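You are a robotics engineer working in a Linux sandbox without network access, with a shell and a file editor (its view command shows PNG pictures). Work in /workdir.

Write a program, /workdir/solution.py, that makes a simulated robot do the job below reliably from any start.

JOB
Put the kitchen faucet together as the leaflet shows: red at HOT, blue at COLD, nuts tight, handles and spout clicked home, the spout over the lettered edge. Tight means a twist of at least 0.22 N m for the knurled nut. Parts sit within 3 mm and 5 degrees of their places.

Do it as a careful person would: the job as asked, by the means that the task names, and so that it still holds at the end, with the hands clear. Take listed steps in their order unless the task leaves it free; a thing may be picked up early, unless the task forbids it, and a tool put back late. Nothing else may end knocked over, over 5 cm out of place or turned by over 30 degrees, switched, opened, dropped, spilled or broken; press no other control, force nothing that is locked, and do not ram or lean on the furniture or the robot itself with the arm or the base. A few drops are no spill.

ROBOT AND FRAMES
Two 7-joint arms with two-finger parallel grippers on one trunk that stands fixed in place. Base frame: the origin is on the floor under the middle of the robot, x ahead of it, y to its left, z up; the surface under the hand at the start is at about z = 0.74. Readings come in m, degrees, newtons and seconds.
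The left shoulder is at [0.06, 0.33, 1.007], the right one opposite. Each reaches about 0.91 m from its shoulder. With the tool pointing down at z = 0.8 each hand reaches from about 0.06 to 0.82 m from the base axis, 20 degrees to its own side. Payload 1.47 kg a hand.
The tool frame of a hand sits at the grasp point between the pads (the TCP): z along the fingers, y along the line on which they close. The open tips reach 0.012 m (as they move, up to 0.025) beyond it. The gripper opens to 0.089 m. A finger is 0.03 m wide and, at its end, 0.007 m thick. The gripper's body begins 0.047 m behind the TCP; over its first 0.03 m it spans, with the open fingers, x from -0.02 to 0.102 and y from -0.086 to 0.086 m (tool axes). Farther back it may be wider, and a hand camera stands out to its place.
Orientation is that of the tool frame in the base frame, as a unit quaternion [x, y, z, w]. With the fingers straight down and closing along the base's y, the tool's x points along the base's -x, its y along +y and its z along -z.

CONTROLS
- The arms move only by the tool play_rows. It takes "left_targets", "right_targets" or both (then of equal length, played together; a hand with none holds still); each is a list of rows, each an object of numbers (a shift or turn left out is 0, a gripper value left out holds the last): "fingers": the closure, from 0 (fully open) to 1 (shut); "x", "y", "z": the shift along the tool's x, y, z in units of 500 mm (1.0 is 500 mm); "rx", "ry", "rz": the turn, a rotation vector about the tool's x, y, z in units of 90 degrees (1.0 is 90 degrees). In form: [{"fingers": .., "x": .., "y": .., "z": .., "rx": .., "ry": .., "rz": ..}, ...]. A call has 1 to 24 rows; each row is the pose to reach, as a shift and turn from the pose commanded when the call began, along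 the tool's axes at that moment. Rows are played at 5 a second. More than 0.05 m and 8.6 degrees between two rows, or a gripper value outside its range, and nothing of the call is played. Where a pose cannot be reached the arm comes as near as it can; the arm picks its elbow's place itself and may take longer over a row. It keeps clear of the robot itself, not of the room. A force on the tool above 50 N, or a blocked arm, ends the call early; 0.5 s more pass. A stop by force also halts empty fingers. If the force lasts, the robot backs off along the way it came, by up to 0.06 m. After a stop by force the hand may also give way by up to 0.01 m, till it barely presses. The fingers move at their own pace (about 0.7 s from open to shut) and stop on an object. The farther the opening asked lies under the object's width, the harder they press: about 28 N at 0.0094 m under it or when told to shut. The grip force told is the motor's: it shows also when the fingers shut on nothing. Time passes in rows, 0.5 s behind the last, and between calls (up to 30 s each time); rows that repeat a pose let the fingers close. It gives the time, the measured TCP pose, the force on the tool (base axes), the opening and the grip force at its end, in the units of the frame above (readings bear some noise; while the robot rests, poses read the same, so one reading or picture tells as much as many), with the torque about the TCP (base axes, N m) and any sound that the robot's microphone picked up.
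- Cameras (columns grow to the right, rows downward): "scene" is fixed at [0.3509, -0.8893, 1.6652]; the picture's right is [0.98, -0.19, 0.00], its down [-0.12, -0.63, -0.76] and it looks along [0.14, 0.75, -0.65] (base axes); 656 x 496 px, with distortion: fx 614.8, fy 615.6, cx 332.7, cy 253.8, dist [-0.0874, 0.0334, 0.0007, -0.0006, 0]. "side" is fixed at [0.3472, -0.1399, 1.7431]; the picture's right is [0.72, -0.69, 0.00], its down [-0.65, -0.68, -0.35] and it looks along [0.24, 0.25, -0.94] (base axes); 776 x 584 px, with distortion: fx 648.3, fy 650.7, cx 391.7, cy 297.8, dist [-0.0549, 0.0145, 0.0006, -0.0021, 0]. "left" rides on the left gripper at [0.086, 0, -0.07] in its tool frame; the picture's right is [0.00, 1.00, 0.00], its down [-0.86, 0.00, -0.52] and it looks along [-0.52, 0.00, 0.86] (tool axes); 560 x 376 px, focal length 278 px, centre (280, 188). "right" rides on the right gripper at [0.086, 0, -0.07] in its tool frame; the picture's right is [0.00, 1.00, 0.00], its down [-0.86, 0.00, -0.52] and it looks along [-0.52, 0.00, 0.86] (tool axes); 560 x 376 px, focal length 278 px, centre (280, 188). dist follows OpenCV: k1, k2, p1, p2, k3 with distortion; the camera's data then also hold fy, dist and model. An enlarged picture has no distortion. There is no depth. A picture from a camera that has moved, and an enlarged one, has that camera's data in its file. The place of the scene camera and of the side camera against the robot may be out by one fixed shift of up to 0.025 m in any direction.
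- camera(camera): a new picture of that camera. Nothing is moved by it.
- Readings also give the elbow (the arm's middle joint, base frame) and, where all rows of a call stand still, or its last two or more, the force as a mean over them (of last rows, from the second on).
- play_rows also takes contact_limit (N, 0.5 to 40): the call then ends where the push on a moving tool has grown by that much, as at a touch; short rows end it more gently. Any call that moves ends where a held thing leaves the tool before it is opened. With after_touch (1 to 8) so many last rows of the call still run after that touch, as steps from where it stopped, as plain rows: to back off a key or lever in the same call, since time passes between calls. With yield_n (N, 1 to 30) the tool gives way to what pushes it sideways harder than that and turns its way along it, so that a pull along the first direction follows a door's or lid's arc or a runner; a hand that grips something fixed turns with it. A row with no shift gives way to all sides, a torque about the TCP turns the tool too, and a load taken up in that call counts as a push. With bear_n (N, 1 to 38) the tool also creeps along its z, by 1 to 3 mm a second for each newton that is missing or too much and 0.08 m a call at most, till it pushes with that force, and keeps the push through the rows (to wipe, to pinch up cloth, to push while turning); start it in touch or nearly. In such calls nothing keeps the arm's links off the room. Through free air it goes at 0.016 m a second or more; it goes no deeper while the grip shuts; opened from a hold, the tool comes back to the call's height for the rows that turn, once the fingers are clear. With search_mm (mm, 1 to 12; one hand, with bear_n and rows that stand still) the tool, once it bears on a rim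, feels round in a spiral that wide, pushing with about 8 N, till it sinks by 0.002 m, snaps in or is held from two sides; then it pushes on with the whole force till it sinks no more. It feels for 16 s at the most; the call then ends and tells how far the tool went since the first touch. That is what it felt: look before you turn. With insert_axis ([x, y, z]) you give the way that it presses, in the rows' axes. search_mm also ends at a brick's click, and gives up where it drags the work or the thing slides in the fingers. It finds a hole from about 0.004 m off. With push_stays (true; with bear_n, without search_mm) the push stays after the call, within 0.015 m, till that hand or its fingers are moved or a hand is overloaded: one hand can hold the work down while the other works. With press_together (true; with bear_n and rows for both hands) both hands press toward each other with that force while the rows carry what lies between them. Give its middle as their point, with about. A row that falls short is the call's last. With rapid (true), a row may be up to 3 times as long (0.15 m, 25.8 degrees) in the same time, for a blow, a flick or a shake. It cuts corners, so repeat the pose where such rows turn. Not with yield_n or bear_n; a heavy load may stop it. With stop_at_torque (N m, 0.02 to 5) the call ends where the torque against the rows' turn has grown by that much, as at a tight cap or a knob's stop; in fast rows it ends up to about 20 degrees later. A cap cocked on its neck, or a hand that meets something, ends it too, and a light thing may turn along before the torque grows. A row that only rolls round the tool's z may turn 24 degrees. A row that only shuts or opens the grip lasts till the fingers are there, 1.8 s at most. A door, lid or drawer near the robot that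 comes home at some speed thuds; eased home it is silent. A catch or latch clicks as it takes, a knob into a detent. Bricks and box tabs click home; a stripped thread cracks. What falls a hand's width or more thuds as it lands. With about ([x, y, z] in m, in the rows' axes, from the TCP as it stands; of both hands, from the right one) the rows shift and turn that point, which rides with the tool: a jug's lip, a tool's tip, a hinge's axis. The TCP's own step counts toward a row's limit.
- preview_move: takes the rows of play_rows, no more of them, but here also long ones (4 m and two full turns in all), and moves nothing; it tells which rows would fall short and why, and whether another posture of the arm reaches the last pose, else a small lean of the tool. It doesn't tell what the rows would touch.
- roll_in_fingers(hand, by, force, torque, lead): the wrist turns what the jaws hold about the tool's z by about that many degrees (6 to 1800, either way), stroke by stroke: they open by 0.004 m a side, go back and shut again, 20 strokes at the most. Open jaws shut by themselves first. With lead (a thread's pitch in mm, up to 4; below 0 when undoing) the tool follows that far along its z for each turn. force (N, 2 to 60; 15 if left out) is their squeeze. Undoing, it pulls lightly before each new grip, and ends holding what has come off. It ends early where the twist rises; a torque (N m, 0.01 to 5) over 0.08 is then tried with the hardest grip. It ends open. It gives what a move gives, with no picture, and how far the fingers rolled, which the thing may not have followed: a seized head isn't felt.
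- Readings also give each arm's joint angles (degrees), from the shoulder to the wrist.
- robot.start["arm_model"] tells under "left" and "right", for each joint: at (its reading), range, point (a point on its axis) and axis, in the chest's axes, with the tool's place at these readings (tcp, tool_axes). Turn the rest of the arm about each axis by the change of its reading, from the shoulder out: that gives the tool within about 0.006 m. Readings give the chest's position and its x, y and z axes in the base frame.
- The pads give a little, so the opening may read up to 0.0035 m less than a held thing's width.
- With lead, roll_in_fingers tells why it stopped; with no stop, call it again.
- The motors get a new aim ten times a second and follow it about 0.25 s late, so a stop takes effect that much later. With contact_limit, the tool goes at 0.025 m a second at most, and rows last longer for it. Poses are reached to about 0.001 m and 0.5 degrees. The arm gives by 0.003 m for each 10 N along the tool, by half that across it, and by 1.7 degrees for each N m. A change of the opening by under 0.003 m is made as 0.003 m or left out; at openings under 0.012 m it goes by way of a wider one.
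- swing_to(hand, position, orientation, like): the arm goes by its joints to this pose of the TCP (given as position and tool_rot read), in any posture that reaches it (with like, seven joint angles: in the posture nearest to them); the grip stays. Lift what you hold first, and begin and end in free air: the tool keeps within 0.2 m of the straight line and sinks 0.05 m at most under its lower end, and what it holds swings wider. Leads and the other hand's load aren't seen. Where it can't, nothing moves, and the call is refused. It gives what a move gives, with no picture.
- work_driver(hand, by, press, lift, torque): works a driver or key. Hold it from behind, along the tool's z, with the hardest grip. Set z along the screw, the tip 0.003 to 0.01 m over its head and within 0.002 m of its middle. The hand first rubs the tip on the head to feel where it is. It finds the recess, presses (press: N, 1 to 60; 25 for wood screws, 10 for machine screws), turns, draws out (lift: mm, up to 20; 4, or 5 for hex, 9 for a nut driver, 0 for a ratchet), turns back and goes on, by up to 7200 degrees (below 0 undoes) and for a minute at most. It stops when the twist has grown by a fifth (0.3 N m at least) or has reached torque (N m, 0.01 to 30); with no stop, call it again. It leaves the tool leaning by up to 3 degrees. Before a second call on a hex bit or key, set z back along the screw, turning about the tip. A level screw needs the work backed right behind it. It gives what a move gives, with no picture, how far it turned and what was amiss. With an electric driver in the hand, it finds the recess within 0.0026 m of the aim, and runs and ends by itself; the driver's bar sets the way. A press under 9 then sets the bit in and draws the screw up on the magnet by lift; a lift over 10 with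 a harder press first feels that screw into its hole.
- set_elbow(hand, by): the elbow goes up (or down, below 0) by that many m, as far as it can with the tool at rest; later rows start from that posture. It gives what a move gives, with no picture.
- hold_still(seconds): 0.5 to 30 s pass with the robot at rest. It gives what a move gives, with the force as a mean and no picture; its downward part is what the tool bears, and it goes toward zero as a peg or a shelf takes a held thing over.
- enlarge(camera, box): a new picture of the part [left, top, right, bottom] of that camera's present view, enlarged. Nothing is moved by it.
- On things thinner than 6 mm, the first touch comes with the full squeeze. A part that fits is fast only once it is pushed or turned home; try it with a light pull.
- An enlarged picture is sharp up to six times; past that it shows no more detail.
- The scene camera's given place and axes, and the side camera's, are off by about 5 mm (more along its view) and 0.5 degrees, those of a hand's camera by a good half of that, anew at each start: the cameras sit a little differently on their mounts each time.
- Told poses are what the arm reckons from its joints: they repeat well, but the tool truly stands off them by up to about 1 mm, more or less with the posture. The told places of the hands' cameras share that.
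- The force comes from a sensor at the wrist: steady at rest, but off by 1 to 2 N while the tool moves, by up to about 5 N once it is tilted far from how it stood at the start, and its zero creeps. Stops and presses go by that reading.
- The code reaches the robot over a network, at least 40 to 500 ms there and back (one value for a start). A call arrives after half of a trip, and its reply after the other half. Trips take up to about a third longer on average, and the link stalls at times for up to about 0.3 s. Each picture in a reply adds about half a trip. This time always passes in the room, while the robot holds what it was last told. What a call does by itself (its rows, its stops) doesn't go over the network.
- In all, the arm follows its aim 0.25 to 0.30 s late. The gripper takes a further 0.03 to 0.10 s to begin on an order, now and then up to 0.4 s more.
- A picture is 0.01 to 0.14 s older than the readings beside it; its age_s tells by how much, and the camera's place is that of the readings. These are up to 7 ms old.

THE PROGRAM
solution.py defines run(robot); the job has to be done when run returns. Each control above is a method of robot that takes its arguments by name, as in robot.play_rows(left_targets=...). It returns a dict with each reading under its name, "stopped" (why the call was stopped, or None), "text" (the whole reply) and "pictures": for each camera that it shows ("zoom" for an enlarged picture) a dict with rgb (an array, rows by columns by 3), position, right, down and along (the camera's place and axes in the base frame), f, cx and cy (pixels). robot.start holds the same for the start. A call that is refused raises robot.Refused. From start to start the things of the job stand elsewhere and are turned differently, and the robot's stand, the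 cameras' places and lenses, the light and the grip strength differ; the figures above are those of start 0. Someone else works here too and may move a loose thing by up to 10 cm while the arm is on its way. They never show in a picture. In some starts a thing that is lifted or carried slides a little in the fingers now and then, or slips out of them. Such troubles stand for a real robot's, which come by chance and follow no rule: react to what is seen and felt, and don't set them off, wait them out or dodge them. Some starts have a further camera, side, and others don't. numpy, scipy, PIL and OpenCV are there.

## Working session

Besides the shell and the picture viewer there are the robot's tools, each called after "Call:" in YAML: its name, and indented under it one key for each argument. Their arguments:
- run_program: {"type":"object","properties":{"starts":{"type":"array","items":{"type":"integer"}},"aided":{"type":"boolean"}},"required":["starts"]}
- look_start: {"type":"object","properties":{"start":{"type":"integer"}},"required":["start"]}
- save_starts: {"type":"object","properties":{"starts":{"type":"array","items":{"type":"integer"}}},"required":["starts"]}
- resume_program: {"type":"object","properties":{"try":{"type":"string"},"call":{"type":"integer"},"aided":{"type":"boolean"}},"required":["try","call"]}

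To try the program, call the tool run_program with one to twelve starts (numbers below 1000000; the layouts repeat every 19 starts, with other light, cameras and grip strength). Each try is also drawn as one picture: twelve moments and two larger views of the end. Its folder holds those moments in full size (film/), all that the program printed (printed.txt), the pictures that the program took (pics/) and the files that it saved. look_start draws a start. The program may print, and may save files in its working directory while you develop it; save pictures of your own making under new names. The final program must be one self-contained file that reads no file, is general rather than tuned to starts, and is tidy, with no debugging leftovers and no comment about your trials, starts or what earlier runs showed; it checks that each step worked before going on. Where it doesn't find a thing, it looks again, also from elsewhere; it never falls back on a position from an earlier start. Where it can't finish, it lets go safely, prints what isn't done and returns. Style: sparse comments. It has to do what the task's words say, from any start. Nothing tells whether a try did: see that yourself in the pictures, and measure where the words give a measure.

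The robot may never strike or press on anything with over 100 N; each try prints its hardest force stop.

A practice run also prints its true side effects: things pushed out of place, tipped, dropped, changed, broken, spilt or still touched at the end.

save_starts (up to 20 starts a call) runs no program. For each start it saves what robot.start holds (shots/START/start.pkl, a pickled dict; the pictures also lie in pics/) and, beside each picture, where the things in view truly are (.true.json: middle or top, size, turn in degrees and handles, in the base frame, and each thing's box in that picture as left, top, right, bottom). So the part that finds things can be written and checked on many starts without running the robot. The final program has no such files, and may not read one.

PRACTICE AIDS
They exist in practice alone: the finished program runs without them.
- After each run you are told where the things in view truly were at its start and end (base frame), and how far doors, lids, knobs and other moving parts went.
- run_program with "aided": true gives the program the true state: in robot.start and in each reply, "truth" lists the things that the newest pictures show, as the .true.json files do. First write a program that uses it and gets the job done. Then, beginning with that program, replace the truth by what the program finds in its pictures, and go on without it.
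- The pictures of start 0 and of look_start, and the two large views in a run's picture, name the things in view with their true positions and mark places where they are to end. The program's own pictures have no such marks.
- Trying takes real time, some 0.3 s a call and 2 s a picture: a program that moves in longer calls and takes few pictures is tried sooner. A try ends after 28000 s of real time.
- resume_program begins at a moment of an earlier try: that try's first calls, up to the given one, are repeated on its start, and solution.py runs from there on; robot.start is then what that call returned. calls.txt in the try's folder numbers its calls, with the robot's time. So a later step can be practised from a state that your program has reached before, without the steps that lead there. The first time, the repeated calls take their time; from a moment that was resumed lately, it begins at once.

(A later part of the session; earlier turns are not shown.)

```bash
cd /workdir && wc -l src/*.py && cat src/a_geometry.py src/b_arm.py
```

```text
   109 src/a_geometry.py
   248 src/b_arm.py
   195 src/c_shapes.py
   446 src/d_vision.py
   326 src/e_parts.py
   312 src/f_bench.py
   177 src/g_plan.py
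   427 src/h_job.py
  2240 total
"""Puts the kitchen faucet together: deck plate, cartridges, nuts, handles, collar, spout."""
from collections import namedtuple
from functools import lru_cache
from itertools import combinations, product

import cv2
import numpy as np
from scipy.optimize import least_squares
from scipy.spatial import ConvexHull
from scipy.spatial.distance import cdist
from scipy.spatial.transform import Rotation

MM = 0.001
TABLE = 0.74
EX, EY, EZ = np.eye(3)
RANDOM = np.random.default_rng(0)


class Trouble(Exception):
    """A step did not work; it may be tried again."""


class Hopeless(Exception):
    """The job cannot go on."""


# Pictures that show too little can leave a computation with nothing to work on.
MISHAPS = (Trouble, ValueError, IndexError, cv2.error)


# ---------------------------------------------------------------- geometry

def unit(v):
    v = np.asarray(v, float)
    return v / np.maximum(np.linalg.norm(v, axis=-1, keepdims=True), 1e-12)


def turn(vector):
    """Rotation matrix of a rotation vector in degrees."""
    return cv2.Rodrigues(np.radians(np.asarray(vector, float)))[0]


def turn_of(matrix):
    return Rotation.from_matrix(matrix[..., :3, :3]).as_rotvec(degrees=True)


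def frame(position=(0, 0, 0), rotation=None):
    pose = np.eye(4)
    pose[:3, 3] = position
    if rotation is not None:
        pose[:3, :3] = rotation
    return pose


def spun(vector):
    return frame(rotation=turn(vector))


def inverse(pose):
    return frame(-pose[:3, :3].T @ pose[:3, 3], pose[:3, :3].T)


def carry(pose, points):
    return np.asarray(points) @ pose[:3, :3].T + pose[:3, 3]


def shifted(pose, by):
    return frame(pose[:3, 3] + by, pose[:3, :3])


def backed(pose, by):
    return shifted(pose, -by * pose[:3, 2])


def angle_between(a, b):
    return float(np.degrees(np.arccos(np.clip(unit(a) @ unit(b), -1, 1))))


def aligning(a, b):
    """The least rotation that takes direction a to direction b."""
    axis = np.cross(a, b)
    if np.linalg.norm(axis) < 1e-9:
        axis = np.cross(a, EX if abs(unit(a)[0]) < 0.9 else EY)
    return turn(unit(axis) * angle_between(a, b))


def gap(a, b):
    """Distance and angle between two poses."""
    return (float(np.linalg.norm(a[:3, 3] - b[:3, 3])),
            float(np.linalg.norm(turn_of(a[:3, :3].T @ b[:3, :3]))))


def straight(start, goal, step):
    """Poses on the straight way, the start left out."""
    length, angle = gap(start, goal)
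    swing = turn_of(goal[:3, :3] @ start[:3, :3].T)
    return [frame(start[:3, 3] + share * (goal[:3, 3] - start[:3, 3]), turn(swing * share) @ start[:3, :3])
            for share in np.linspace(0, 1, int(max(length / step, angle / 5)) + 2)[1:]]


def heading(v):
    return float(np.degrees(np.arctan2(v[1], v[0])))


def hand_axes(yaw, pitch=0.0):
    """Fingers down, pitched so that they point to the heading yaw; the camera trails."""
    return turn(EZ * yaw) @ turn(-EY * pitch) @ np.diag([-1.0, 1.0, -1.0])


# ---------------------------------------------------------------- arms

OPEN = 0.0887
SIDES = {"left": 1.0, "right": -1.0}
CAMERA = frame((0.086, 0, -0.07), np.array([[0, -0.857, -0.515], [1, 0, 0], [0, -0.515, 0.857]]))


def tip_reach(width):
    """How far the fingertips stand beyond the TCP at an opening."""
    link = 0.0355 - (OPEN - width) / 2
    return float(np.sqrt(0.055 ** 2 - link ** 2) - 0.030)


def chain(a, b, radius, count=4):
    return [(*point, radius) for point in np.linspace(a, b, count)]


@lru_cache(maxsize=None)
def gripper_balls(millimetres):
    """Balls (x, y, z, radius) that fill the gripper at an opening, in the tool's frame."""
    half, tip = millimetres / 2, tip_reach(millimetres * MM) / MM
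    elbow = (0, 44 + 0.72 * half, -40 - 0.014 * half ** 2)
    side = [(x, half + 3.2, tip - z, 3.2) for x in np.linspace(-12.3, 12.3, 6) for z in (3.2, 8, 13, 18, 24, 30, 36)]
    side += [(x, half + y, tip - 0.5, 0.5) for x in (-15, 15) for y in (0.5, 6)]
    side += [(x, half + 9.5, tip - z, 4) for x in (-5, 0, 5) for z in range(12, 40, 5)]
    side += chain((0, half + 11, tip - 44), elbow, 11) + chain(elbow, (0, 40, -95), 11)[1:]
    side += chain((0, half + 7, tip - 48), (0, 14, -54), 7)
    side += [(x, y, z, 16) for x in (-6, 16) for y in (11, 34) for z in (-64, -88)] + [(3, 18, -125, 35)]
    middle = [(-42, 0, -100, 24), (91, 0, -81, 24), (0, 0, -165, 40), (0, 0, -205, 42)]
    middle += chain((38, 0, -120), (80, 0, -90), 11)
    return np.vstack([side, np.array(side) * (1, -1, 1, 1), middle]) * MM


def hand_balls(pose, width):
    balls = gripper_balls(round(min(width, OPEN) / MM))
    return np.c_[carry(pose, balls[:, :3]), balls[:, 3]]


class Arm:
    """One arm: its kinematics, readings and moves. Its load is a part, `held` that part's pose in the hand."""

    def __init__(self, robot, readings, name):
        self.robot, self.readings, self.name, self.side = robot, readings, name, SIDES[name]
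        model = readings["arm_model"][name]
        chest = frame(readings["chest position"], np.array(readings["chest axes"]).T)
        self.points = carry(chest, model["point"])
        self.axes = unit(model["axis"]) @ chest[:3, :3].T
        self.zero = np.array(model["at"])
        self.limits = np.array(model["range"])
        self.home = chest @ frame(model["tcp"], np.array(model["tool_axes"]).T)
        self.shoulder = self.points[0]
        self.aim = self.pose
        self.mount = np.eye(4)
        self.snaps = 0
        self.load = self.held = self.gripped = None

    def read(self, what):
        return np.array(self.readings[f"{self.name}_{what}"], float)

    @property
    def pose(self):
        return frame(self.read("position"), Rotation.from_quat(self.read("tool_rot")).as_matrix())

    @property
    def eye(self):
        return (self.pose @ CAMERA)[:3, 3]

    @property
    def width(self):
        return max(float(self.read("width")), 0.0)

    def forward(self, joints):
        pose, points, axes = np.eye(4), [], []
        for point, axis, angle in zip(self.points, self.axes, joints - self.zero):
            points.append(carry(pose, point))
            axes.append(pose[:3, :3] @ axis)
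            rotation = turn(axis * angle)
            pose = pose @ frame(point - rotation @ point, rotation)
        return pose @ self.home, np.array(points), np.array(axes)

    def link_balls(self, joints):
        _, points, axes = self.forward(joints)
        corner = points[4] - axes[4] * (axes[4] @ (points[4] - points[3]))
        return np.array(chain(points[1], points[2], 0.058, 6)[2:] + chain(points[3], points[4], 0.055, 6)
                        + chain(corner, points[4], 0.05, 6)[:4] + chain(points[4], points[6], 0.048, 3)[1:])

    def balls(self):
        return np.vstack([hand_balls(self.pose, self.width), self.link_balls(self.read("joint angles"))])

    def solve(self, pose, margin=0.0):
        """Joint angles with the elbow up for a pose, or None; margin is spare reach."""
        wrist = pose[:3, 3] - 0.247 * pose[:3, 2] - self.shoulder
        if not 0.2 < np.linalg.norm(wrist) < 0.725 - margin:
            return None
        joints = np.array([-self.side * heading(wrist), 25, 0, 80, 0, 70, 0], float)
        moving = [0, 1, 3, 4, 5, 6]
        now, _, axes = self.forward(joints)
        joints[6] = turn_of(pose[:3, :3] @ (aligning(now[:3, 2], pose[:3, 2]) @ now[:3, :3]).T) \
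            @ pose[:3, 2] * np.sign(axes[6] @ now[:3, 2])
        for _ in range(40):
            now, points, axes = self.forward(joints)
            error = np.r_[pose[:3, 3] - now[:3, 3],
                          0.3 * cv2.Rodrigues(pose[:3, :3] @ now[:3, :3].T)[0].ravel()]
            if np.linalg.norm(error) < 0.05 * MM:
                joints[[4, 6]] = (joints[[4, 6]] + 180) % 360 - 180
                inside = np.all((joints > self.limits[:, 0] + 1 + 400 * margin)
                                & (joints < self.limits[:, 1] - 1 - 400 * margin))
                spare = 0.647 - np.linalg.norm(points[4] - self.shoulder)
                return joints if inside and spare > margin else None
            jacobian = np.hstack([np.cross(axes, now[:3, 3] - points), 0.3 * axes])[moving].T
            step = np.degrees(np.linalg.solve(jacobian.T @ jacobian + 2e-5 * np.eye(6),
                                              jacobian.T @ error))
            joints[moving] += step * min(1.0, 20 / np.abs(step).max())
            joints[3] = max(joints[3], 27)
        return None

    def within_reach(self, pose):
        """The pose, drawn toward the shoulder as far as it takes to reach it."""
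        for _ in range(25):
            if self.solve(pose, 0.005) is not None:
                break
            pose = shifted(pose, unit((self.shoulder - pose[:3, 3]) * (1, 1, 0)) * 0.01)
        return pose

    def sweep(self, way, step):
        """Joint angles along a list of postures, a step or its like in angle apart."""
        postures = []
        for start, goal in zip(way, way[1:]):
            poses = [self.forward(joints)[0] for joints in np.linspace(start, goal, 7)]
            length, angle = np.max([gap(a, b) for a, b in zip(poses, poses[1:])], axis=0) * 6
            postures += list(np.linspace(start, goal, int(max(length, angle / 200) / step) + 2)[1:])
        return postures

    def call(self, control, **arguments):
        try:
            reply = getattr(self.robot, control)(**arguments)
        except self.robot.Refused as refusal:
            raise Trouble(f"{control} was refused: {refusal}") from None
        self.readings.update(reply)
        self.snaps += ("snap" in str(reply.get("heard"))) - ("pop" in str(reply.get("heard")))
        if self.load:
            self.check_hold(reply.get("stopped") or "")
        return reply

    def check_hold(self, stopped):
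        part, before, self.gripped = self.load, self.gripped, self.width
        part.pose = self.pose @ self.held
        if "left the tool" in stopped or self.width < 0.003:
            self.load, part.lost = None, True
            raise Trouble(f"the {part.name} slipped out of the fingers")
        if abs(self.width - before) > 0.004:
            raise Trouble(f"the {part.name} has turned in the fingers")

    def targets(self, poses, width=None):
        rows = []
        for pose in poses:
            step = inverse(self.aim) @ pose
            values = np.r_[step[:3, 3] / 0.5, turn_of(step) / 90]
            rows.append(dict(zip(("x", "y", "z", "rx", "ry", "rz"), map(float, values))))
            if width is not None:
                rows[-1]["fingers"] = float(np.clip(1 - width / OPEN, 0, 1))
        return {self.name + "_targets": rows}

    def can_follow(self, poses):
        """Asks the robot whether it would let the hand go through the poses."""
        text = self.call("preview_move", **self.targets(poses))["text"]
        note("preview", self.name, len(poses), text[:400]) if "every row is in reach" not in text else 0
        return "every row is in reach" in text

    def play(self, poses, width=None, **options):
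        """Plays poses as rows; returns why the call was stopped, if it was."""
        stopped = self.call("play_rows", **self.targets(poses, width), **options)["stopped"]
        self.aim = poses[-1]
        if stopped or "bear_n" in options:
            self.settle()
        return stopped

    def follow(self, poses, width=None, **options):
        """Goes through the poses and comes to rest; later moves count from where the hand truly is."""
        poses = poses + poses[-1:] * 2
        for first in range(0, len(poses) - 2, 21):
            stopped = self.play(poses[first:first + (23 if len(poses) - first < 24 else 21)], width, **options)
            if stopped:
                return stopped
            if gap(self.pose, self.aim)[0] > 0.015:
                self.settle()
                break
        self.aim = self.pose
        return None

    def move(self, goal, touch=None):
        """A straight move, which ends at a touch of that many newtons."""
        return self.follow(straight(self.aim, goal, 0.012), **({"contact_limit": touch} if touch else {}))

    def reach(self, goal, touch=None):
        """A straight move that makes up for what the hand fell short."""
        for _ in range(3):
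            stopped = self.move(goal, touch)
            if stopped or gap(self.pose, goal)[0] < 0.5 * MM and gap(self.pose, goal)[1] < 0.4:
                return stopped
        return None

    def swing(self, goal):
        """Goes by the joints, which restores the posture with the elbow up."""
        quaternion = Rotation.from_matrix(goal[:3, :3]).as_quat()
        self.call("swing_to", hand=self.name, position=goal[:3, 3].tolist(),
                  orientation=quaternion.tolist(), like=self.solve(goal).tolist())
        self.settle()

    def raise_elbow(self):
        """The elbow drifts as the hand turns; this brings it back to the top."""
        if abs(self.read("joint angles")[2]) > 20:
            self.call("set_elbow", hand=self.name, by=0.3)
            self.aim = self.pose

    def settle(self):
        self.call("hold_still", seconds=0.5)
        self.aim = self.pose

    def grip(self, width):
        self.play([self.aim], width)
        self.settle()

    def push(self, by, limit, zero, home=None):
        """Goes down (up, if `by` is negative) in steps, steering against the arm's give.

        It ends after that way, at the limit of force, at a snap, or once it bears hard below the
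        height `home`. The force is counted from `zero`. Returns how far it went.
        """
        line, snaps, way = self.pose, self.snaps, np.sign(by)
        height, sliding = line[2, 3], 0.0
        for _ in range(60):
            force, before, height = self.read("mean force") - zero, height, self.pose[2, 3]
            sliding = force[2] if before - height > 0.002 else sliding
            note("  push", (self.pose[:3, 3] - line[:3, 3]) / MM, force, self.read("torque"), self.snaps - snaps)
            if way * force[2] > limit or way * (line[2, 3] - height) > abs(by) or self.snaps > snaps:
                break
            if home and height < home and force[2] > sliding + 9:
                break
            line = shifted(line, force * (0.1 * MM, 0.1 * MM, 0))
            step = 0.8 * (line - self.pose)[:3, 3] * (1, 1, 0) - way * 0.003 * EZ
            rotation = turn(0.8 * turn_of(line[:3, :3] @ self.pose[:3, :3].T)) @ self.aim[:3, :3]
            if self.play([frame(self.aim[:3, 3] + step, rotation)] * 3):
                break
        self.move(self.pose)
        return abs(line[2, 3] - self.pose[2, 3])
```

```bash
cd /workdir && cat src/c_shapes.py src/d_vision.py
```

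```text
# ---------------------------------------------------------------- shapes
# A piece has a signed distance and edge samples: point, tangent and, for the outline of a
# round surface, its signed radius. Pieces are given in millimetres.

def line_edges(a, b, radius=0.0, step=2.5 * MM):
    a, b = np.asarray(a, float), np.asarray(b, float)
    count = int(np.clip(np.linalg.norm(b - a) / step, 2, 30))
    points = a + (np.arange(count)[:, None] + 0.5) / count * (b - a)
    return np.vstack([np.hstack([points, np.tile([*unit(b - a), r], (count, 1))])
                      for r in ({radius, -radius})])


def circle_edges(radius, height):
    count = int(np.clip(radius * 2.5 / MM, 14, 40))
    angles = np.arange(count) * 2 * np.pi / count
    cos, sin, zero = np.cos(angles), np.sin(angles), np.zeros(count)
    return np.stack([radius * cos, radius * sin, zero + height, -sin, cos, zero, zero], axis=1)


def place_edges(pose, edges):
    return np.hstack([carry(pose, edges[:, :3]), edges[:, 3:6] @ pose[:3, :3].T, edges[:, 6:]])


def segment_distance(points, starts, ends):
    offset, along = points[:, None] - starts, ends - starts
    share = np.clip(np.einsum("nmi,mi->nm", offset, along) / (along ** 2).sum(1), 0, 1)
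    offset -= share[..., None] * along
    return np.sqrt(np.einsum("nmi,nmi->nm", offset, offset).min(1))


class Lathe:
    """A closed profile of (radius, height) turned about an axis."""

    def __init__(self, profile, at=(0, 0, 0), axis=EZ, bands=()):
        self.profile = np.array(profile, float) * MM
        self.next = np.roll(self.profile, -1, axis=0)
        self.pose = frame(np.array(at) * MM, aligning(EZ, axis))
        edges = [circle_edges(r, z) for r, z in [*self.profile, *(np.array(bands) * MM)] if r > 0]
        edges += [line_edges(EZ * z0, EZ * z1, r0) for (r0, z0), (r1, z1) in zip(self.profile, self.next)
                  if r0 == r1 > 0 and z1 - z0 > 3 * MM]
        self.edges = place_edges(self.pose, np.vstack(edges))

    def distance(self, points):
        local = carry(inverse(self.pose), points)
        flat = np.stack([np.hypot(local[:, 0], local[:, 1]), local[:, 2]], axis=1)
        skin = (self.profile[:, 0] > 0) | (self.next[:, 0] > 0)
        (r0, z0), (r1, z1) = self.profile[skin].T, self.next[skin].T
        r, z = flat[:, :1], flat[:, 1:]
        crossings = ((z0 > z) != (z1 > z)) & (r < r0 + (z - z0) * (r1 - r0) / (z1 - z0 + 1e-12))
        sign = 1 - 2 * (crossings.sum(1) % 2)
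        return sign * segment_distance(flat, self.profile[skin], self.next[skin])


class Block:
    """A box between two corners; its upper edges may be rounded."""

    def __init__(self, low, high, rounding=0.0):
        low, high = np.array(low) * MM, np.array(high) * MM
        self.middle, self.half, self.rounding = (low + high) / 2, abs(high - low) / 2, rounding * MM
        signs = np.array([[-1, -1], [1, -1], [1, 1], [-1, 1], [-1, -1]])
        top = self.middle + (self.half - self.rounding) * np.c_[signs, np.ones(5)]
        foot = self.middle + self.half * np.c_[signs, -np.ones(5)]
        self.corners = np.vstack([top[:4], foot[:4]])
        self.edges = np.vstack([line_edges(top[i], top[i + 1], self.rounding) for i in range(4)]
                               + [line_edges(foot[i], foot[i + 1]) for i in range(4)])

    def distance(self, points):
        beyond = abs(points - self.middle) - self.half + self.rounding
        return np.linalg.norm(np.maximum(beyond, 0), axis=1) + np.minimum(beyond.max(1), 0) - self.rounding


class Pipe:
    """A round tube along a path."""

    def __init__(self, path, radius):
        self.path, self.radius = np.array(path, float) * MM, radius * MM
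        self.edges = np.vstack([line_edges(a, b, self.radius, 4 * MM)
                                for a, b in zip(self.path, self.path[1:])])

    def distance(self, points):
        return segment_distance(points, self.path[:-1], self.path[1:]) - self.radius


class Placed:
    """A shape as a piece of a larger one."""

    def __init__(self, shape, pose):
        self.shape, self.pose, self.edges = shape, pose, place_edges(pose, shape.edges)

    def distance(self, points):
        return self.shape.distance(carry(inverse(self.pose), points))


class Balls:
    """A heap of balls (x, y, z, radius), in metres."""

    def __init__(self, balls):
        self.balls = balls

    def distance(self, points, _=None):
        return (cdist(points, self.balls[:, :3]) - self.balls[:, 3]).min(1, initial=1.0)


class Shape:
    """A rigid union of pieces. Marks are further edges on it, paint lists (point, colour), and
    the sketch is the few edges that a coarse search goes by."""

    def __init__(self, pieces, marks=(), paint=(), sketch=None):
        self.pieces = pieces
        edges = np.vstack([piece.edges for piece in pieces] + list(marks))
        reach = abs(edges[:, 6:]) * np.sqrt(1 - np.minimum(edges[:, 3:6] ** 2, 1))
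        self.low, self.high = (edges[:, :3] - reach).min(0), (edges[:, :3] + reach).max(0)
        self.middle = (self.low + self.high) / 2
        self.edges = edges[(edges[:, 6] != 0) | (self.distance(edges[:, :3]) > -0.4 * MM)]
        self.sketch = self.edges[::max(1, len(self.edges) // 80)] if sketch is None else sketch
        self.paint = np.array([point for point, _ in paint], float).reshape(-1, 3) * MM
        self.colours = np.array([colour for _, colour in paint], int)
        across = unit(np.cross(self.edges[:, 3:6], [0.3, 0.9, 0.2])) * self.edges[:, 6:]
        self.skin = np.vstack([self.edges[:, :3] + across,
                               self.edges[:, :3] + np.cross(self.edges[:, 3:6], across)])[::3]

    def distance(self, points, within=0.02):
        """Signed distance; beyond `within` it is only a lower bound."""
        result = np.linalg.norm(np.maximum(abs(points - self.middle) - (self.high - self.low) / 2, 0), axis=1)
        near = result <= within
        if near.any():
            result[near] = np.min([piece.distance(points[near]) for piece in self.pieces], axis=0)
        return result


def outline(corners):
    corners = np.array(corners, float) * MM
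    return np.vstack([line_edges(a, b) for a, b in zip(corners, np.roll(corners, -1, axis=0))])


def hole_edges(radius, at):
    return place_edges(frame(np.array(at) * MM), circle_edges(radius * MM, 0))


RED, BLUE, BRASS, DARK = range(4)

# The body's frame: on the table under the middle post, x away from the lettering, y toward HOT.
SPAN, SLAB_TOP, POST_TOP = 101.6, 50, 90
POST = [(10.5, 60), (15, 60), (15, 88.7), (13.7, POST_TOP), (11.7, POST_TOP), (10.5, 88.8)]
BODY = Shape(
    [Block((-64.5, -160, 22), (54, 160, SLAB_TOP), 1), Block((-17.5, -118, SLAB_TOP), (17.5, 118, 60), 1.5)]
    + [Lathe(POST, (0, y, 0)) for y in (SPAN, 0, -SPAN)],
    [outline([(x, y + dy, SLAB_TOP) for x, dy in ((-59, -27), (-35, -27), (-35, 27), (-59, 27))])
     for y in (102, -102)],
    [((x, side * y, SLAB_TOP), colour) for side, colour in ((1, RED), (-1, BLUE))
     for x in (-54, -40) for y in (81, 102, 123)] + [((0, y, 60), BRASS) for y in (-70, -35, 35, 70)])
HOLDER = Shape([Block((-30, -24, 0), (30, 24, 25.5))], [hole_edges(10.2, (0, 0, 25.5))])
RACK = Shape([Block((-65, -22, 0), (65, 22, 12))], [hole_edges(10.6, (x, 0, 12)) for x in (-40, 40)])
PLATE = Shape([Block((-27, -130, 0), (27, 130, 16), 2)],
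              [hole_edges(16.4, (0, y, 16)) for y in (SPAN, 0, -SPAN)])
NUT = Shape([Lathe([(15, 0), (21, 0), (21, 18), (19.2, 19.7), (6.3, 19.7), (6.3, 15.5), (15, 15.5)])],
            paint=[((0, 0, 18), DARK)])
COLLAR = Shape([Lathe([(16.2, 0), (20.4, 0), (20.4, 22.5), (19.4, 23.5), (16.2, 23.5)])])


def cartridge_shape(colour):
    profile = [(0, 0), (9, 0), (10, 1), (10, 28), (14, 28), (14, 30.5), (5, 30.5), (5, 55), (3.8, 56), (0, 56)]
    return Shape([Lathe(profile, bands=[(10, 4), (10, 7)])],
                 paint=[((0, 0, z), colour) for z in (14, 22)] + [((0, 0, z), BRASS) for z in (46, 52)])


def handle_shape(colour):
    hub = [(5.3, 0), (15, 0), (15, 12), (11, 16), (11, 30.5), (9.5, 32.5), (8.3, 32.5), (8.3, 34),
           (0, 34), (0, 18), (5.3, 18)]
    spoke = [(0, 9), (5, 9), (5, 26.5), (3.5, 28), (0, 28)]
    return Shape([Lathe(hub)] + [Lathe(spoke, (0, 0, 25), axis) for axis in (EX, EY, -EX, -EY)],
                 paint=[((x, y, 34), colour) for x in (-3, 3) for y in (-3, 3)])


# The spout's frame: at the end of its plug, z up the shank, the outlet toward -x.
TUBE, BEND, BEND_HEIGHT = 9, 50, 136


def on_bend(degrees):
    angle = np.radians(degrees)
    return np.array([BEND * (np.cos(angle) - 1), 0, BEND_HEIGHT + BEND * np.sin(angle)])


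SPINE = np.array([*((0, 0, z) for z in (45, 70, 95, 120)), *map(on_bend, range(0, 181, 10)),
                  (-2 * BEND, 0, 125), (-2 * BEND, 0, 112)]) * MM
OUTLET = Lathe([(0, 0), (10.5, 0), (10.5, 18), (0, 18)], (-2 * BEND, 0, 103))
CROOK = Shape([Pipe([*map(on_bend, range(60, 181, 15)), (-2 * BEND, 0, 121)], TUBE), OUTLET])
SPOUT = Shape(
    [Lathe([(0, 0), (9, 0), (10, 1), (10, 28), (19.5, 28), (19.5, 33), (14.5, 38), (0, 38)],
           bands=[(10, 7), (10, 9.3), (10, 15), (10, 17.3)]),
     Pipe([(0, 0, 39), *map(on_bend, range(0, 181, 15)), (-2 * BEND, 0, 121)], TUBE), OUTLET],
    paint=[((0, 0, z), BRASS) for z in (4, 12, 21)],
    sketch=np.c_[(SPINE[1:] + SPINE[:-1]) / 2, unit(np.diff(SPINE, axis=0))])


# ---------------------------------------------------------------- pictures

class View:
    """A picture with its camera; `free` is how many millimetres it sees before the robot is in the way."""

    def __init__(self, picture, hand=None, mount=np.eye(4)):
        self.rgb, self.f, self.hand = picture["rgb"], float(picture["f"]), hand
        self.centre = np.array([picture["cx"], picture["cy"]]) - 0.5
        axes = np.stack([picture["right"], picture["down"], picture["along"]], axis=1)
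        self.told = frame(picture["position"], Rotation.from_matrix(axes).as_matrix())
        self.free = np.pad(np.full(np.array(self.rgb.shape[:2]) - 6, 9000, np.uint16), 3)
        self.levels = {}
        self.set_mount(mount)

    @property
    def clear(self):
        return (self.free > 2000).astype(np.uint8)

    def set_mount(self, mount):
        self.pose = self.told @ mount
        self.eye = self.pose[:3, 3]

    def project(self, points):
        local = (points - self.eye) @ self.pose[:3, :3]
        depth = np.maximum(local[..., 2], 1e-3)
        return self.centre + self.f * local[..., :2] / depth[..., None], depth

    def rays(self, pixels):
        return np.c_[(pixels - self.centre) / self.f, np.ones(len(pixels))] @ self.pose[:3, :3].T

    def shows(self, points):
        pixels, depth = self.project(points)
        return depth < sample(self.free, pixels, cv2.INTER_NEAREST) * MM

    def hide(self, balls):
        pixels, depth = self.project(balls[:, :3])
        for k in np.argsort(-depth):
            if depth[k] > balls[k, 3] and abs(pixels[k]).max() < 1e4:
                radius = (balls[k, 3] + 1.5 * MM) * self.f / depth[k]
                cv2.circle(self.free, pixels[k].astype(int).tolist(), int(radius), round(depth[k] / MM), -1)

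    def level(self, k):
        """The picture, halved k times."""
        if k not in self.levels:
            self.levels[k] = (cv2.pyrDown(self.level(k - 1) if k > 1 else self.rgb) if k
                              else cv2.GaussianBlur(self.rgb, (0, 0), 0.6))
        return self.levels[k]

    def contour(self, edges):
        return edges[:, :3] + edges[:, 6:] * unit(np.cross(edges[:, 3:6], self.eye - edges[:, :3]))


def sample(image, pixels, how=cv2.INTER_LINEAR):
    grid = np.clip(pixels, -1e4, 1e4).astype(np.float32).reshape(-1, 2)
    count = len(grid)
    grid = np.vstack([grid, np.zeros((512 - count % 512, 2), np.float32)]).reshape(-1, 512, 2)
    values = cv2.remap(image, grid, None, how)
    return values.reshape(-1, *image.shape[2:])[:count].reshape(pixels.shape[:-1] + image.shape[2:])


def distance_to(solids, points, within=0.02):
    result = np.full(len(points), 1.0)
    for shape, pose in solids:
        result = np.minimum(result, shape.distance(carry(inverse(pose), points), within))
    return result


SIGHT_STEPS = np.r_[0.8, 1.6, 2.6, 4, 6, 8.5, 11.5, np.arange(15, 80, 5.0), np.arange(80, 200, 12.0)] * MM


def in_sight(view, points, solids):
    seen = view.shows(points)
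    steps = points[seen, None] + SIGHT_STEPS[:, None] * unit(view.eye - points[seen])[:, None]
    depth = distance_to(solids, steps.reshape(-1, 3), 0).reshape(-1, len(SIGHT_STEPS))
    seen[seen] = depth.min(1) > -0.25 * MM
    return seen


def edge_candidates(view, edges, spread):
    """For each sample: the picture's edges across it, as offsets in metres and weights."""
    points = view.contour(edges)
    pixels, depth = view.project(points)
    along = unit(view.project(points + 1e-4 * edges[:, 3:6])[0] - pixels)
    normals = np.stack([-along[:, 1], along[:, 0]], axis=1)
    normals[((pixels - view.project(edges[:, :3])[0]) * normals).sum(1) < 0] *= -1
    scale = view.f / depth
    k = int(np.clip(np.floor(np.log2(min(spread, 2.5 * MM) * np.median(scale) / 1.6)), 0, 3))
    per_metre = np.median(scale) / 2 ** k
    reach = int(np.ceil((3 * spread + 4 * MM) * per_metre)) + 2
    steps = np.arange(-reach, reach + 1.0)
    spots = pixels[:, None] / 2 ** k + steps[:, None] * normals[:, None]
    strips = [sample(view.level(k), spots + tap * along[:, None]).astype(np.float32) for tap in (-1.5, 0, 1.5)]
    profile = sum(strips) / 3
    across = (((profile[:, 2:] - profile[:, :-2]) / 2) ** 2).mean(2)
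    askew = (((strips[2] - strips[0])[:, 1:-1] / 3) ** 2).mean(2)
    strength = np.sqrt(across)
    before, here, after = strength[:, :-2], strength[:, 1:-1], strength[:, 2:]
    peak = (here >= before) & (here > after)
    shift = np.where(peak, 0.5 * (before - after) / np.minimum(before - 2 * here + after, -1e-6), 0)
    weights = peak * (np.maximum(across - 5 * askew, 0) / (across + FAINT ** 2))[:, 1:-1]
    # Highlights run inside a shiny tube; its outline is the edge with none close outside it.
    outer = np.zeros_like(weights)
    for by in range(2, int(OUTER * MM * per_metre) + 1):
        outer[:, :-by] = np.maximum(outer[:, :-by], weights[:, by:])
    weights *= 1 - 0.9 * outer * (abs(edges[:, 6:]) > 3 * MM)
    return pixels, normals / scale[:, None], (steps[2:-2] + shift) * 2 ** k / scale[:, None], weights


FAINT, OUTER = 1.8, 5


def fit_edges(build, slack, views, solids, spreads):
    """Moves the edges build(x, view) onto those of the pictures; slack is the prior on x.

    Returns x and the support: how much more edge lies on the samples than beside them.
    """
    size = len(slack)
    x, support, firmness = np.zeros(size), 0.0, np.diag((MM / np.array(slack, float)) ** 2)
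    sight = {}
    for spread in np.array(spreads) * MM:
        found = []
        for view in views:
            edges = build(x, view)
            if view not in sight or spread > MM:
                sight[view] = in_sight(view, view.contour(edges), solids(x, view)) & (
< truncated lines 321-349 >
..., 0.5)


def fit(shape, pose, views, slack, spreads=FINE, others=(), pivot=None):
    """Fits a shape's pose to the pictures; returns it with its support. The slack is along the pivot's axes."""
    free = np.flatnonzero(slack)
    pivot = frame(carry(pose, shape.middle)) if pivot is None else pivot
    rest = inverse(pivot) @ pose
    cache = {}

    def moved(x):
        change = np.zeros(6)
        change[free] = x
        return pivot @ frame(change[:3] * MM, turn(change[3:])) @ rest

    def build(x, _):
        if x.tobytes() not in cache:
            cache[x.tobytes()] = place_edges(moved(x), shape.edges)
        return cache[x.tobytes()]

    x, support = fit_edges(build, np.array(slack)[free], views,
                           lambda x, _: [(shape, moved(x)), *others], spreads)
    return moved(x), support


def best_of(fits):
    return max(fits, key=lambda each: each[1])


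def calibrate(views):
    """How the two hand cameras truly sit, and the points in space of features that views share."""
    sift = cv2.SIFT_create(400, contrastThreshold=0.02)
    features = []
    for view in views:
        grey, pixels, marks = cv2.cvtColor(view.rgb, cv2.COLOR_RGB2GRAY), [], []
        for left, top in product((0, 560), (0, 376)):
            tile = np.s_[top:top + 376, left:left + 560]
            points, found = sift.detectAndCompute(grey[tile], view.clear[tile])
            pixels += [np.add(point.pt, (left - 0.25, top - 0.25)) for point in points]
            marks += list(found) if points else []
        features.append((np.c_[(pixels - view.centre) / view.f, np.ones(len(pixels))], marks))
    pairs = []
    for i, j in combinations(range(len(views)), 2):
        (rays_a, marks_a), (rays_b, marks_b) = features[i], features[j]
        likeness = unit(marks_a) @ unit(marks_b).T
        second, best = np.partition(likeness, -2, axis=1)[:, -2:].T
        pairs += [(i, j, rays_a[k], rays_b[likeness[k].argmax()])
                  for k in np.flatnonzero(1 - best < 0.62 * (1 - second))]
    if len(pairs) < 100:
        raise Trouble("too few features to calibrate the hand cameras")
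    first, second, rays_a, rays_b = map(np.array, zip(*pairs))
    told = np.array([view.told for view in views])
    hands = [list(SIDES).index(view.hand) for view in views]

    def mounts(x):
        return np.array([frame(part[:3] * MM, turn(part[3:])) for part in x.reshape(2, 6)])

    def meet(x):
        poses = told @ mounts(x)[hands]
        a = np.einsum("nij,nj->ni", poses[first, :3, :3], rays_a)
        b = np.einsum("nij,nj->ni", poses[second, :3, :3], rays_b)
        base, normal = poses[second, :3, 3] - poses[first, :3, 3], np.cross(a, b)
        square = (normal ** 2).sum(1)
        s, t = ((np.cross(base, ray) * normal).sum(1) / square for ray in (b, a))
        miss = (base * normal).sum(1) / np.sqrt(square) / np.hypot(s, t) * 556
        return miss, poses[first, :3, 3] + a * s[:, None], np.minimum(s, t)

    x = np.zeros(12)
    miss, points, depth = meet(x)
    good = (abs(miss) < 25) & (depth > 0.1) & (depth < 0.7) & (points[:, 2] > TABLE - 0.05)
    for scale in (4, 1.2, 0.5):
        x = least_squares(lambda x: np.r_[meet(x)[0][good], x * np.tile([0.1, 0.1, 0.1, 1, 1, 1], 2)], x,
                          loss="cauchy", f_scale=scale).x
    miss, points, _ = meet(x)
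    return dict(zip(SIDES, mounts(x))), points[good & (abs(miss) < 1)]


def refit_mounts(mounts, body, views):
    """Refines the cameras' mounts with the faucet body, whose height is known, as the target."""
    def change(x, hand):
        part = x[6 * list(SIDES).index(hand):][:6]
        return frame(part[:3] * MM, turn(part[3:]))

    def placed(x, view):
        moved = body @ frame([x[12] * MM, x[13] * MM, 0], turn(EZ * x[14]))
        return view.pose @ inverse(view.pose @ change(x, view.hand)) @ moved

    x, _ = fit_edges(lambda x, view: place_edges(placed(x, view), BODY.edges),
                     [0.5, 0.5, 2, 0.05, 0.05, 0.05] * 2 + [9] * 3, views,
                     lambda x, view: [(BODY, placed(x, view))], (2, 1.2, 0.7, 0.5, 0.4))
    return {hand: mounts[hand] @ change(x, hand) for hand in SIDES}


def coloured_areas(view):
    """Warm and cool colour that is wider than any part, in the picture halved twice."""
    logs = np.log(view.level(2) + 10.0)
    cool = logs[..., 2] - logs[..., 0]
    cool -= np.median(np.r_[cool[abs(cool) < 0.3], 0])
    size = int(0.034 * view.f / 4 / max(view.eye[2] - TABLE - 0.03, 0.1)) | 1
    disc = cv2.getStructuringElement(cv2.MORPH_ELLIPSE, (size, size))
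    return [cv2.morphologyEx(cv2.medianBlur(np.uint8(sign * cool > 0.28), 5), cv2.MORPH_OPEN, disc)
            for sign in (-1, 1)]


def colour_shares(rgb):
    logs = np.log(rgb + 6.0)
    warm, cool = logs[..., 0] - logs[..., 1], logs[..., 2] - logs[..., 1]
    return np.clip(np.stack([np.minimum((warm - 0.5) / 0.25, (cool + 0.5) / 0.2), (cool - 0.25) / 0.2,
                             np.minimum((-cool - 0.42) / 0.15, (0.62 - warm) / 0.1),
                             (40 - rgb.max(-1)) / 15], axis=-1), 0, 1)


def tint(shape, pose, views):
    """How much of each colour the pictures show at a shape's red or blue paint."""
    points = carry(pose, shape.paint[shape.colours <= BLUE])
    seen = [sample(view.level(0), view.project(points)[0])[view.shows(points)] for view in views]
    return colour_shares(np.vstack(seen).astype(float)).sum(0) / (sum(map(len, seen)) + 1e-9)


def edge_map(view, k):
    """The direction of the edges as a doubled angle, and how busy the picture is."""
    gx, gy = (cv2.Scharr(view.level(k).astype(np.float32), -1, *d, scale=1 / 32) for d in ((1, 0), (0, 1)))
    xx, xy, yy = (gx * gx).mean(2), (gx * gy).mean(2), (gy * gy).mean(2)
    return np.dstack([yy - xx, -2 * xy, xx + yy]) / (xx + yy + 3.0 ** 2)[..., None]


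def explained_areas(view, k, known):
    """Where the picture shows wide colour, and where it shows the known solids."""
    solid = np.zeros(view.level(k).shape[:2], np.uint8)
    for shape, pose in known:
        for piece in shape.pieces if shape is not SPOUT else ():
            pixels, depth = view.project(view.contour(place_edges(pose, piece.edges)))
            if (depth > 0.05).any():
                cv2.fillConvexPoly(solid, cv2.convexHull((pixels[depth > 0.05] / 2 ** k).astype(np.int32)), 1)
    wide = cv2.resize(cv2.dilate(sum(coloured_areas(view)), None, iterations=2), solid.shape[::-1])
    return wide > 0, cv2.dilate(solid, None) > 0


def picture_features(view, blur, known):
    """Edges and colours, blurred by that many metres on the table, and the level that they are at."""
    blur *= view.f / max(view.eye[2] - TABLE - 0.03, 0.2)
    k = int(np.clip(np.floor(np.log2(blur / 1.5)), 0, 3))
    edges = edge_map(view, k)
    maps = np.dstack([edges, colour_shares(view.level(k).astype(np.float32)), np.ones_like(edges[..., 0])])
    maps *= view.clear[::2 ** k, ::2 ** k, None]
    if known:
        wide, solid = explained_areas(view, k, known)
        maps[wide] *= np.float32([0] * 7 + [0.3])
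        maps[solid] *= np.float32([0.6] * 3 + [0.1] * 4 + [0.6])
    return [cv2.GaussianBlur(maps[..., i:i + 4], (0, 0), blur / 2 ** k) for i in (0, 4)], k


def odd_spots(views, places, known, count):
    """The places where the pictures show edges of all directions that nothing known explains."""
    odd, seen = np.zeros((2, len(places)))
    for view in views:
        edges, (wide, solid) = edge_map(view, 1), explained_areas(view, 1, known)
        maps = np.dstack([edges, np.ones_like(edges[..., 0])]) * (view.clear[::2, ::2] * ~wide * ~solid)[..., None]
        maps = cv2.GaussianBlur(maps, (0, 0), 0.004 * view.f / max(view.eye[2] - TABLE - 0.03, 0.2))
        cos, sin, busy, weight = sample(maps, view.project(places + 0.014 * EZ)[0] / 2).T
        odd += np.sqrt(np.maximum(busy - np.hypot(cos, sin), 0) * weight)
        seen += weight
    places = places[np.argsort(-odd / (seen + 0.15 * len(views)))]
    return distinct(places, 0.045, count)


def distinct(places, apart, count):
    """The first of the places that lie apart from each other."""
    for _ in range(count):
        if len(places):
            yield places[0]
            places = places[np.linalg.norm(places - places[0], axis=1) > apart]


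def best_shift(shape, pose, shifts, features):
    """The shifted pose whose visible edges match the views' features best, with its score."""
    edges, score, count = place_edges(pose, shape.edges[::1 + len(shape.edges) // 150]), np.zeros(len(shifts)), 20
    for view, (maps, k) in features.items():
        seen = edges[in_sight(view, view.contour(edges), [(shape, pose)])]
        points = view.contour(seen)
        x, y = unit(view.project(points + 1e-4 * seen[:, 3:6])[0] - view.project(points)[0]).T
        found = sample(maps[0], view.project(points + shifts[:, None])[0] / 2 ** k)
        score += found[..., 0] @ (x * x - y * y) + found[..., 1] @ (2 * x * y)
        count += len(seen)
    return shifted(pose, shifts[score.argmax()]), score.max() / count


PAIRS = np.array([(0, 0), (1, 1), (2, 2), (0, 1), (0, 2), (1, 2)]).T


class Evidence:
    """What the pictures say about edges and colours, gathered in a grid of cells."""

    def __init__(self, views, low, high, step, known=()):
        self.low, self.high, self.step = np.array(low, float), np.array(high, float), step
        self.size = np.ceil((self.high - low) / step).astype(int) + 1
        cells = np.zeros((self.size.prod(), 13), np.float16)
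        for view in views:
            maps, k = picture_features(view, 0.6 * step, known)
            right, down, along = view.pose[:3, :3].T.astype(np.float32)
            for chunk, places in self.chunks(cells):
                pixels = view.project(places)[0].astype(np.float32)
                seen = np.flatnonzero(((pixels > 0) & (pixels < view.free.shape[::-1])).all(1))
                found = np.hstack([sample(half, pixels[seen] / 2 ** k) for half in maps])
                slant = ((pixels[seen] - view.centre) / view.f).astype(np.float32)
                u, v = right - slant[:, :1] * along, down - slant[:, 1:] * along
                a, b = found[:, :1] * u + found[:, 1:2] * v, found[:, 1:2] * u - found[:, :1] * v
                chunk[seen, :12] += np.hstack([a[:, PAIRS[0]] * u[:, PAIRS[1]] + b[:, PAIRS[0]] * v[:, PAIRS[1]],
                                               found[:, 2:]])
                chunk[seen, 12] = np.maximum(chunk[seen, 12], found[:, 3 + BRASS])
        for chunk, places in self.chunks(cells):
            chunk[:, 12] = chunk[:, 7 + BRASS] - chunk[:, 12]
            chunk[:, :12] /= chunk[:, 11:12] + 0.25 * len(views)
            chunk[distance_to(known, places, 0.002) < 0] = 0
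        self.grain, self.busy, self.colours, self.brass = cells[:, :6], cells[:, 6], cells[:, 7:11], cells[:, 12]

    def place(self, cells):
        return self.low + self.step * np.stack(np.unravel_index(cells, self.size), axis=-1)

    def chunks(self, cells):
        for first in range(0, len(cells), 20000):
            yield cells[first:first + 20000], self.place(np.arange(first, min(first + 20000, len(cells))))

    def cell(self, points):
        index = np.rint((points - self.low) / self.step).astype(np.int32)
        inside = ((index >= 0) & (index < self.size)).all(-1)
        return (index[..., 0] * self.size[1] + index[..., 1]) * self.size[2] + index[..., 2], inside

    def scores(self, shape, rotations, places):
        """How well the shape fits at each rotation and place (one place each)."""
        result = [np.zeros(0)]
        for first in range(0, len(places), 1000):
            spins, at = rotations[first:first + 1000].transpose(0, 2, 1), places[first:first + 1000, None]
            cells, inside = self.cell(at + shape.sketch[:, :3] @ spins)
            tangents = (shape.sketch[:, 3:6] @ spins).astype(np.float32)
            wanted = tangents[..., PAIRS[0]] * tangents[..., PAIRS[1]] * np.float32([1, 1, 1, 2, 2, 2])
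            score = (np.einsum("nmc,nmc->nm", self.grain[cells * inside].astype(np.float32), wanted) * inside).mean(1)
            if len(shape.paint):
                cells, inside = self.cell(at + shape.paint @ spins)
                score += 0.25 * (self.colours[cells * inside, shape.colours] * inside).mean(1)
            result.append(score)
        return np.concatenate(result)

    def search(self, shape, rotations, places, slack, count):
        """The best distinct poses near the given ones."""
        scores = self.scores(shape, rotations, places)
        order = np.argsort(-scores)[:20000]
        scores, rotations, places = scores[order], rotations[order], places[order]
        middles, found = places + rotations @ shape.middle, []
        while len(found) < 3 * count and scores.max(initial=-1) > -1:
            best = scores.argmax()
            rotation, middle = rotations[best], middles[best]
            alike = rotations[:, :, 2] @ rotation[:, 2] > 0.8
            scores[alike & (np.linalg.norm(middles - middle, axis=1) < 0.015)] = -1
            for share in (1, 0.7, 0.5, 0.3, 0.2):
                change = RANDOM.normal(size=(250, 6)) * slack * share * (np.arange(250) > 0)[:, None]
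                spins = Rotation.from_rotvec(change[:, 3:], degrees=True).as_matrix() @ rotation
                tried = self.scores(shape, spins, middle + change[:, :3] * MM - spins @ shape.middle)
                rotation, middle = spins[tried.argmax()], middle + change[tried.argmax(), :3] * MM
            found.append((tried.max(), frame(middle - rotation @ shape.middle, rotation)))
        poses = []
        for _, pose in sorted(found, key=lambda entry: -entry[0]):
            if all(gap(pose, other)[0] > 0.008 or angle_between(pose[:3, 2], other[:3, 2]) > 10 for other in poses):
                poses.append(pose)
        return poses[:count]

    def brass_spots(self, count):
        """Where two or more pictures agree on brass that nothing known explains."""
        return distinct(self.place(np.argsort(-self.brass)[:5000]), 0.02, count)

    def strands(self, count):
        """The cells that most look like a piece of tube, with its direction."""
        cells = np.argsort(-(self.grain ** 2) @ np.float32([1, 1, 1, 2, 2, 2]))[:5 * count]
        tensors = np.zeros((len(cells), 3, 3))
        tensors[:, PAIRS[1], PAIRS[0]] = self.grain[cells]
        strengths, directions = np.linalg.eigh(tensors)
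        best = np.argsort(-strengths[:, 2])[:count]
        return self.place(cells[best]), directions[best, :, 2]


def each_with_each(rotations, places):
    return np.repeat(rotations, len(places), axis=0), np.tile(places, (len(rotations), 1))


def yaws(angles):
    return np.array([turn(EZ * angle) for angle in angles])


def floor_grid(low, high, step):
    xs, ys = np.meshgrid(np.arange(low[0], high[0], step), np.arange(low[1], high[1], step))
    return np.c_[xs.ravel(), ys.ravel(), np.full(xs.size, TABLE)]
```

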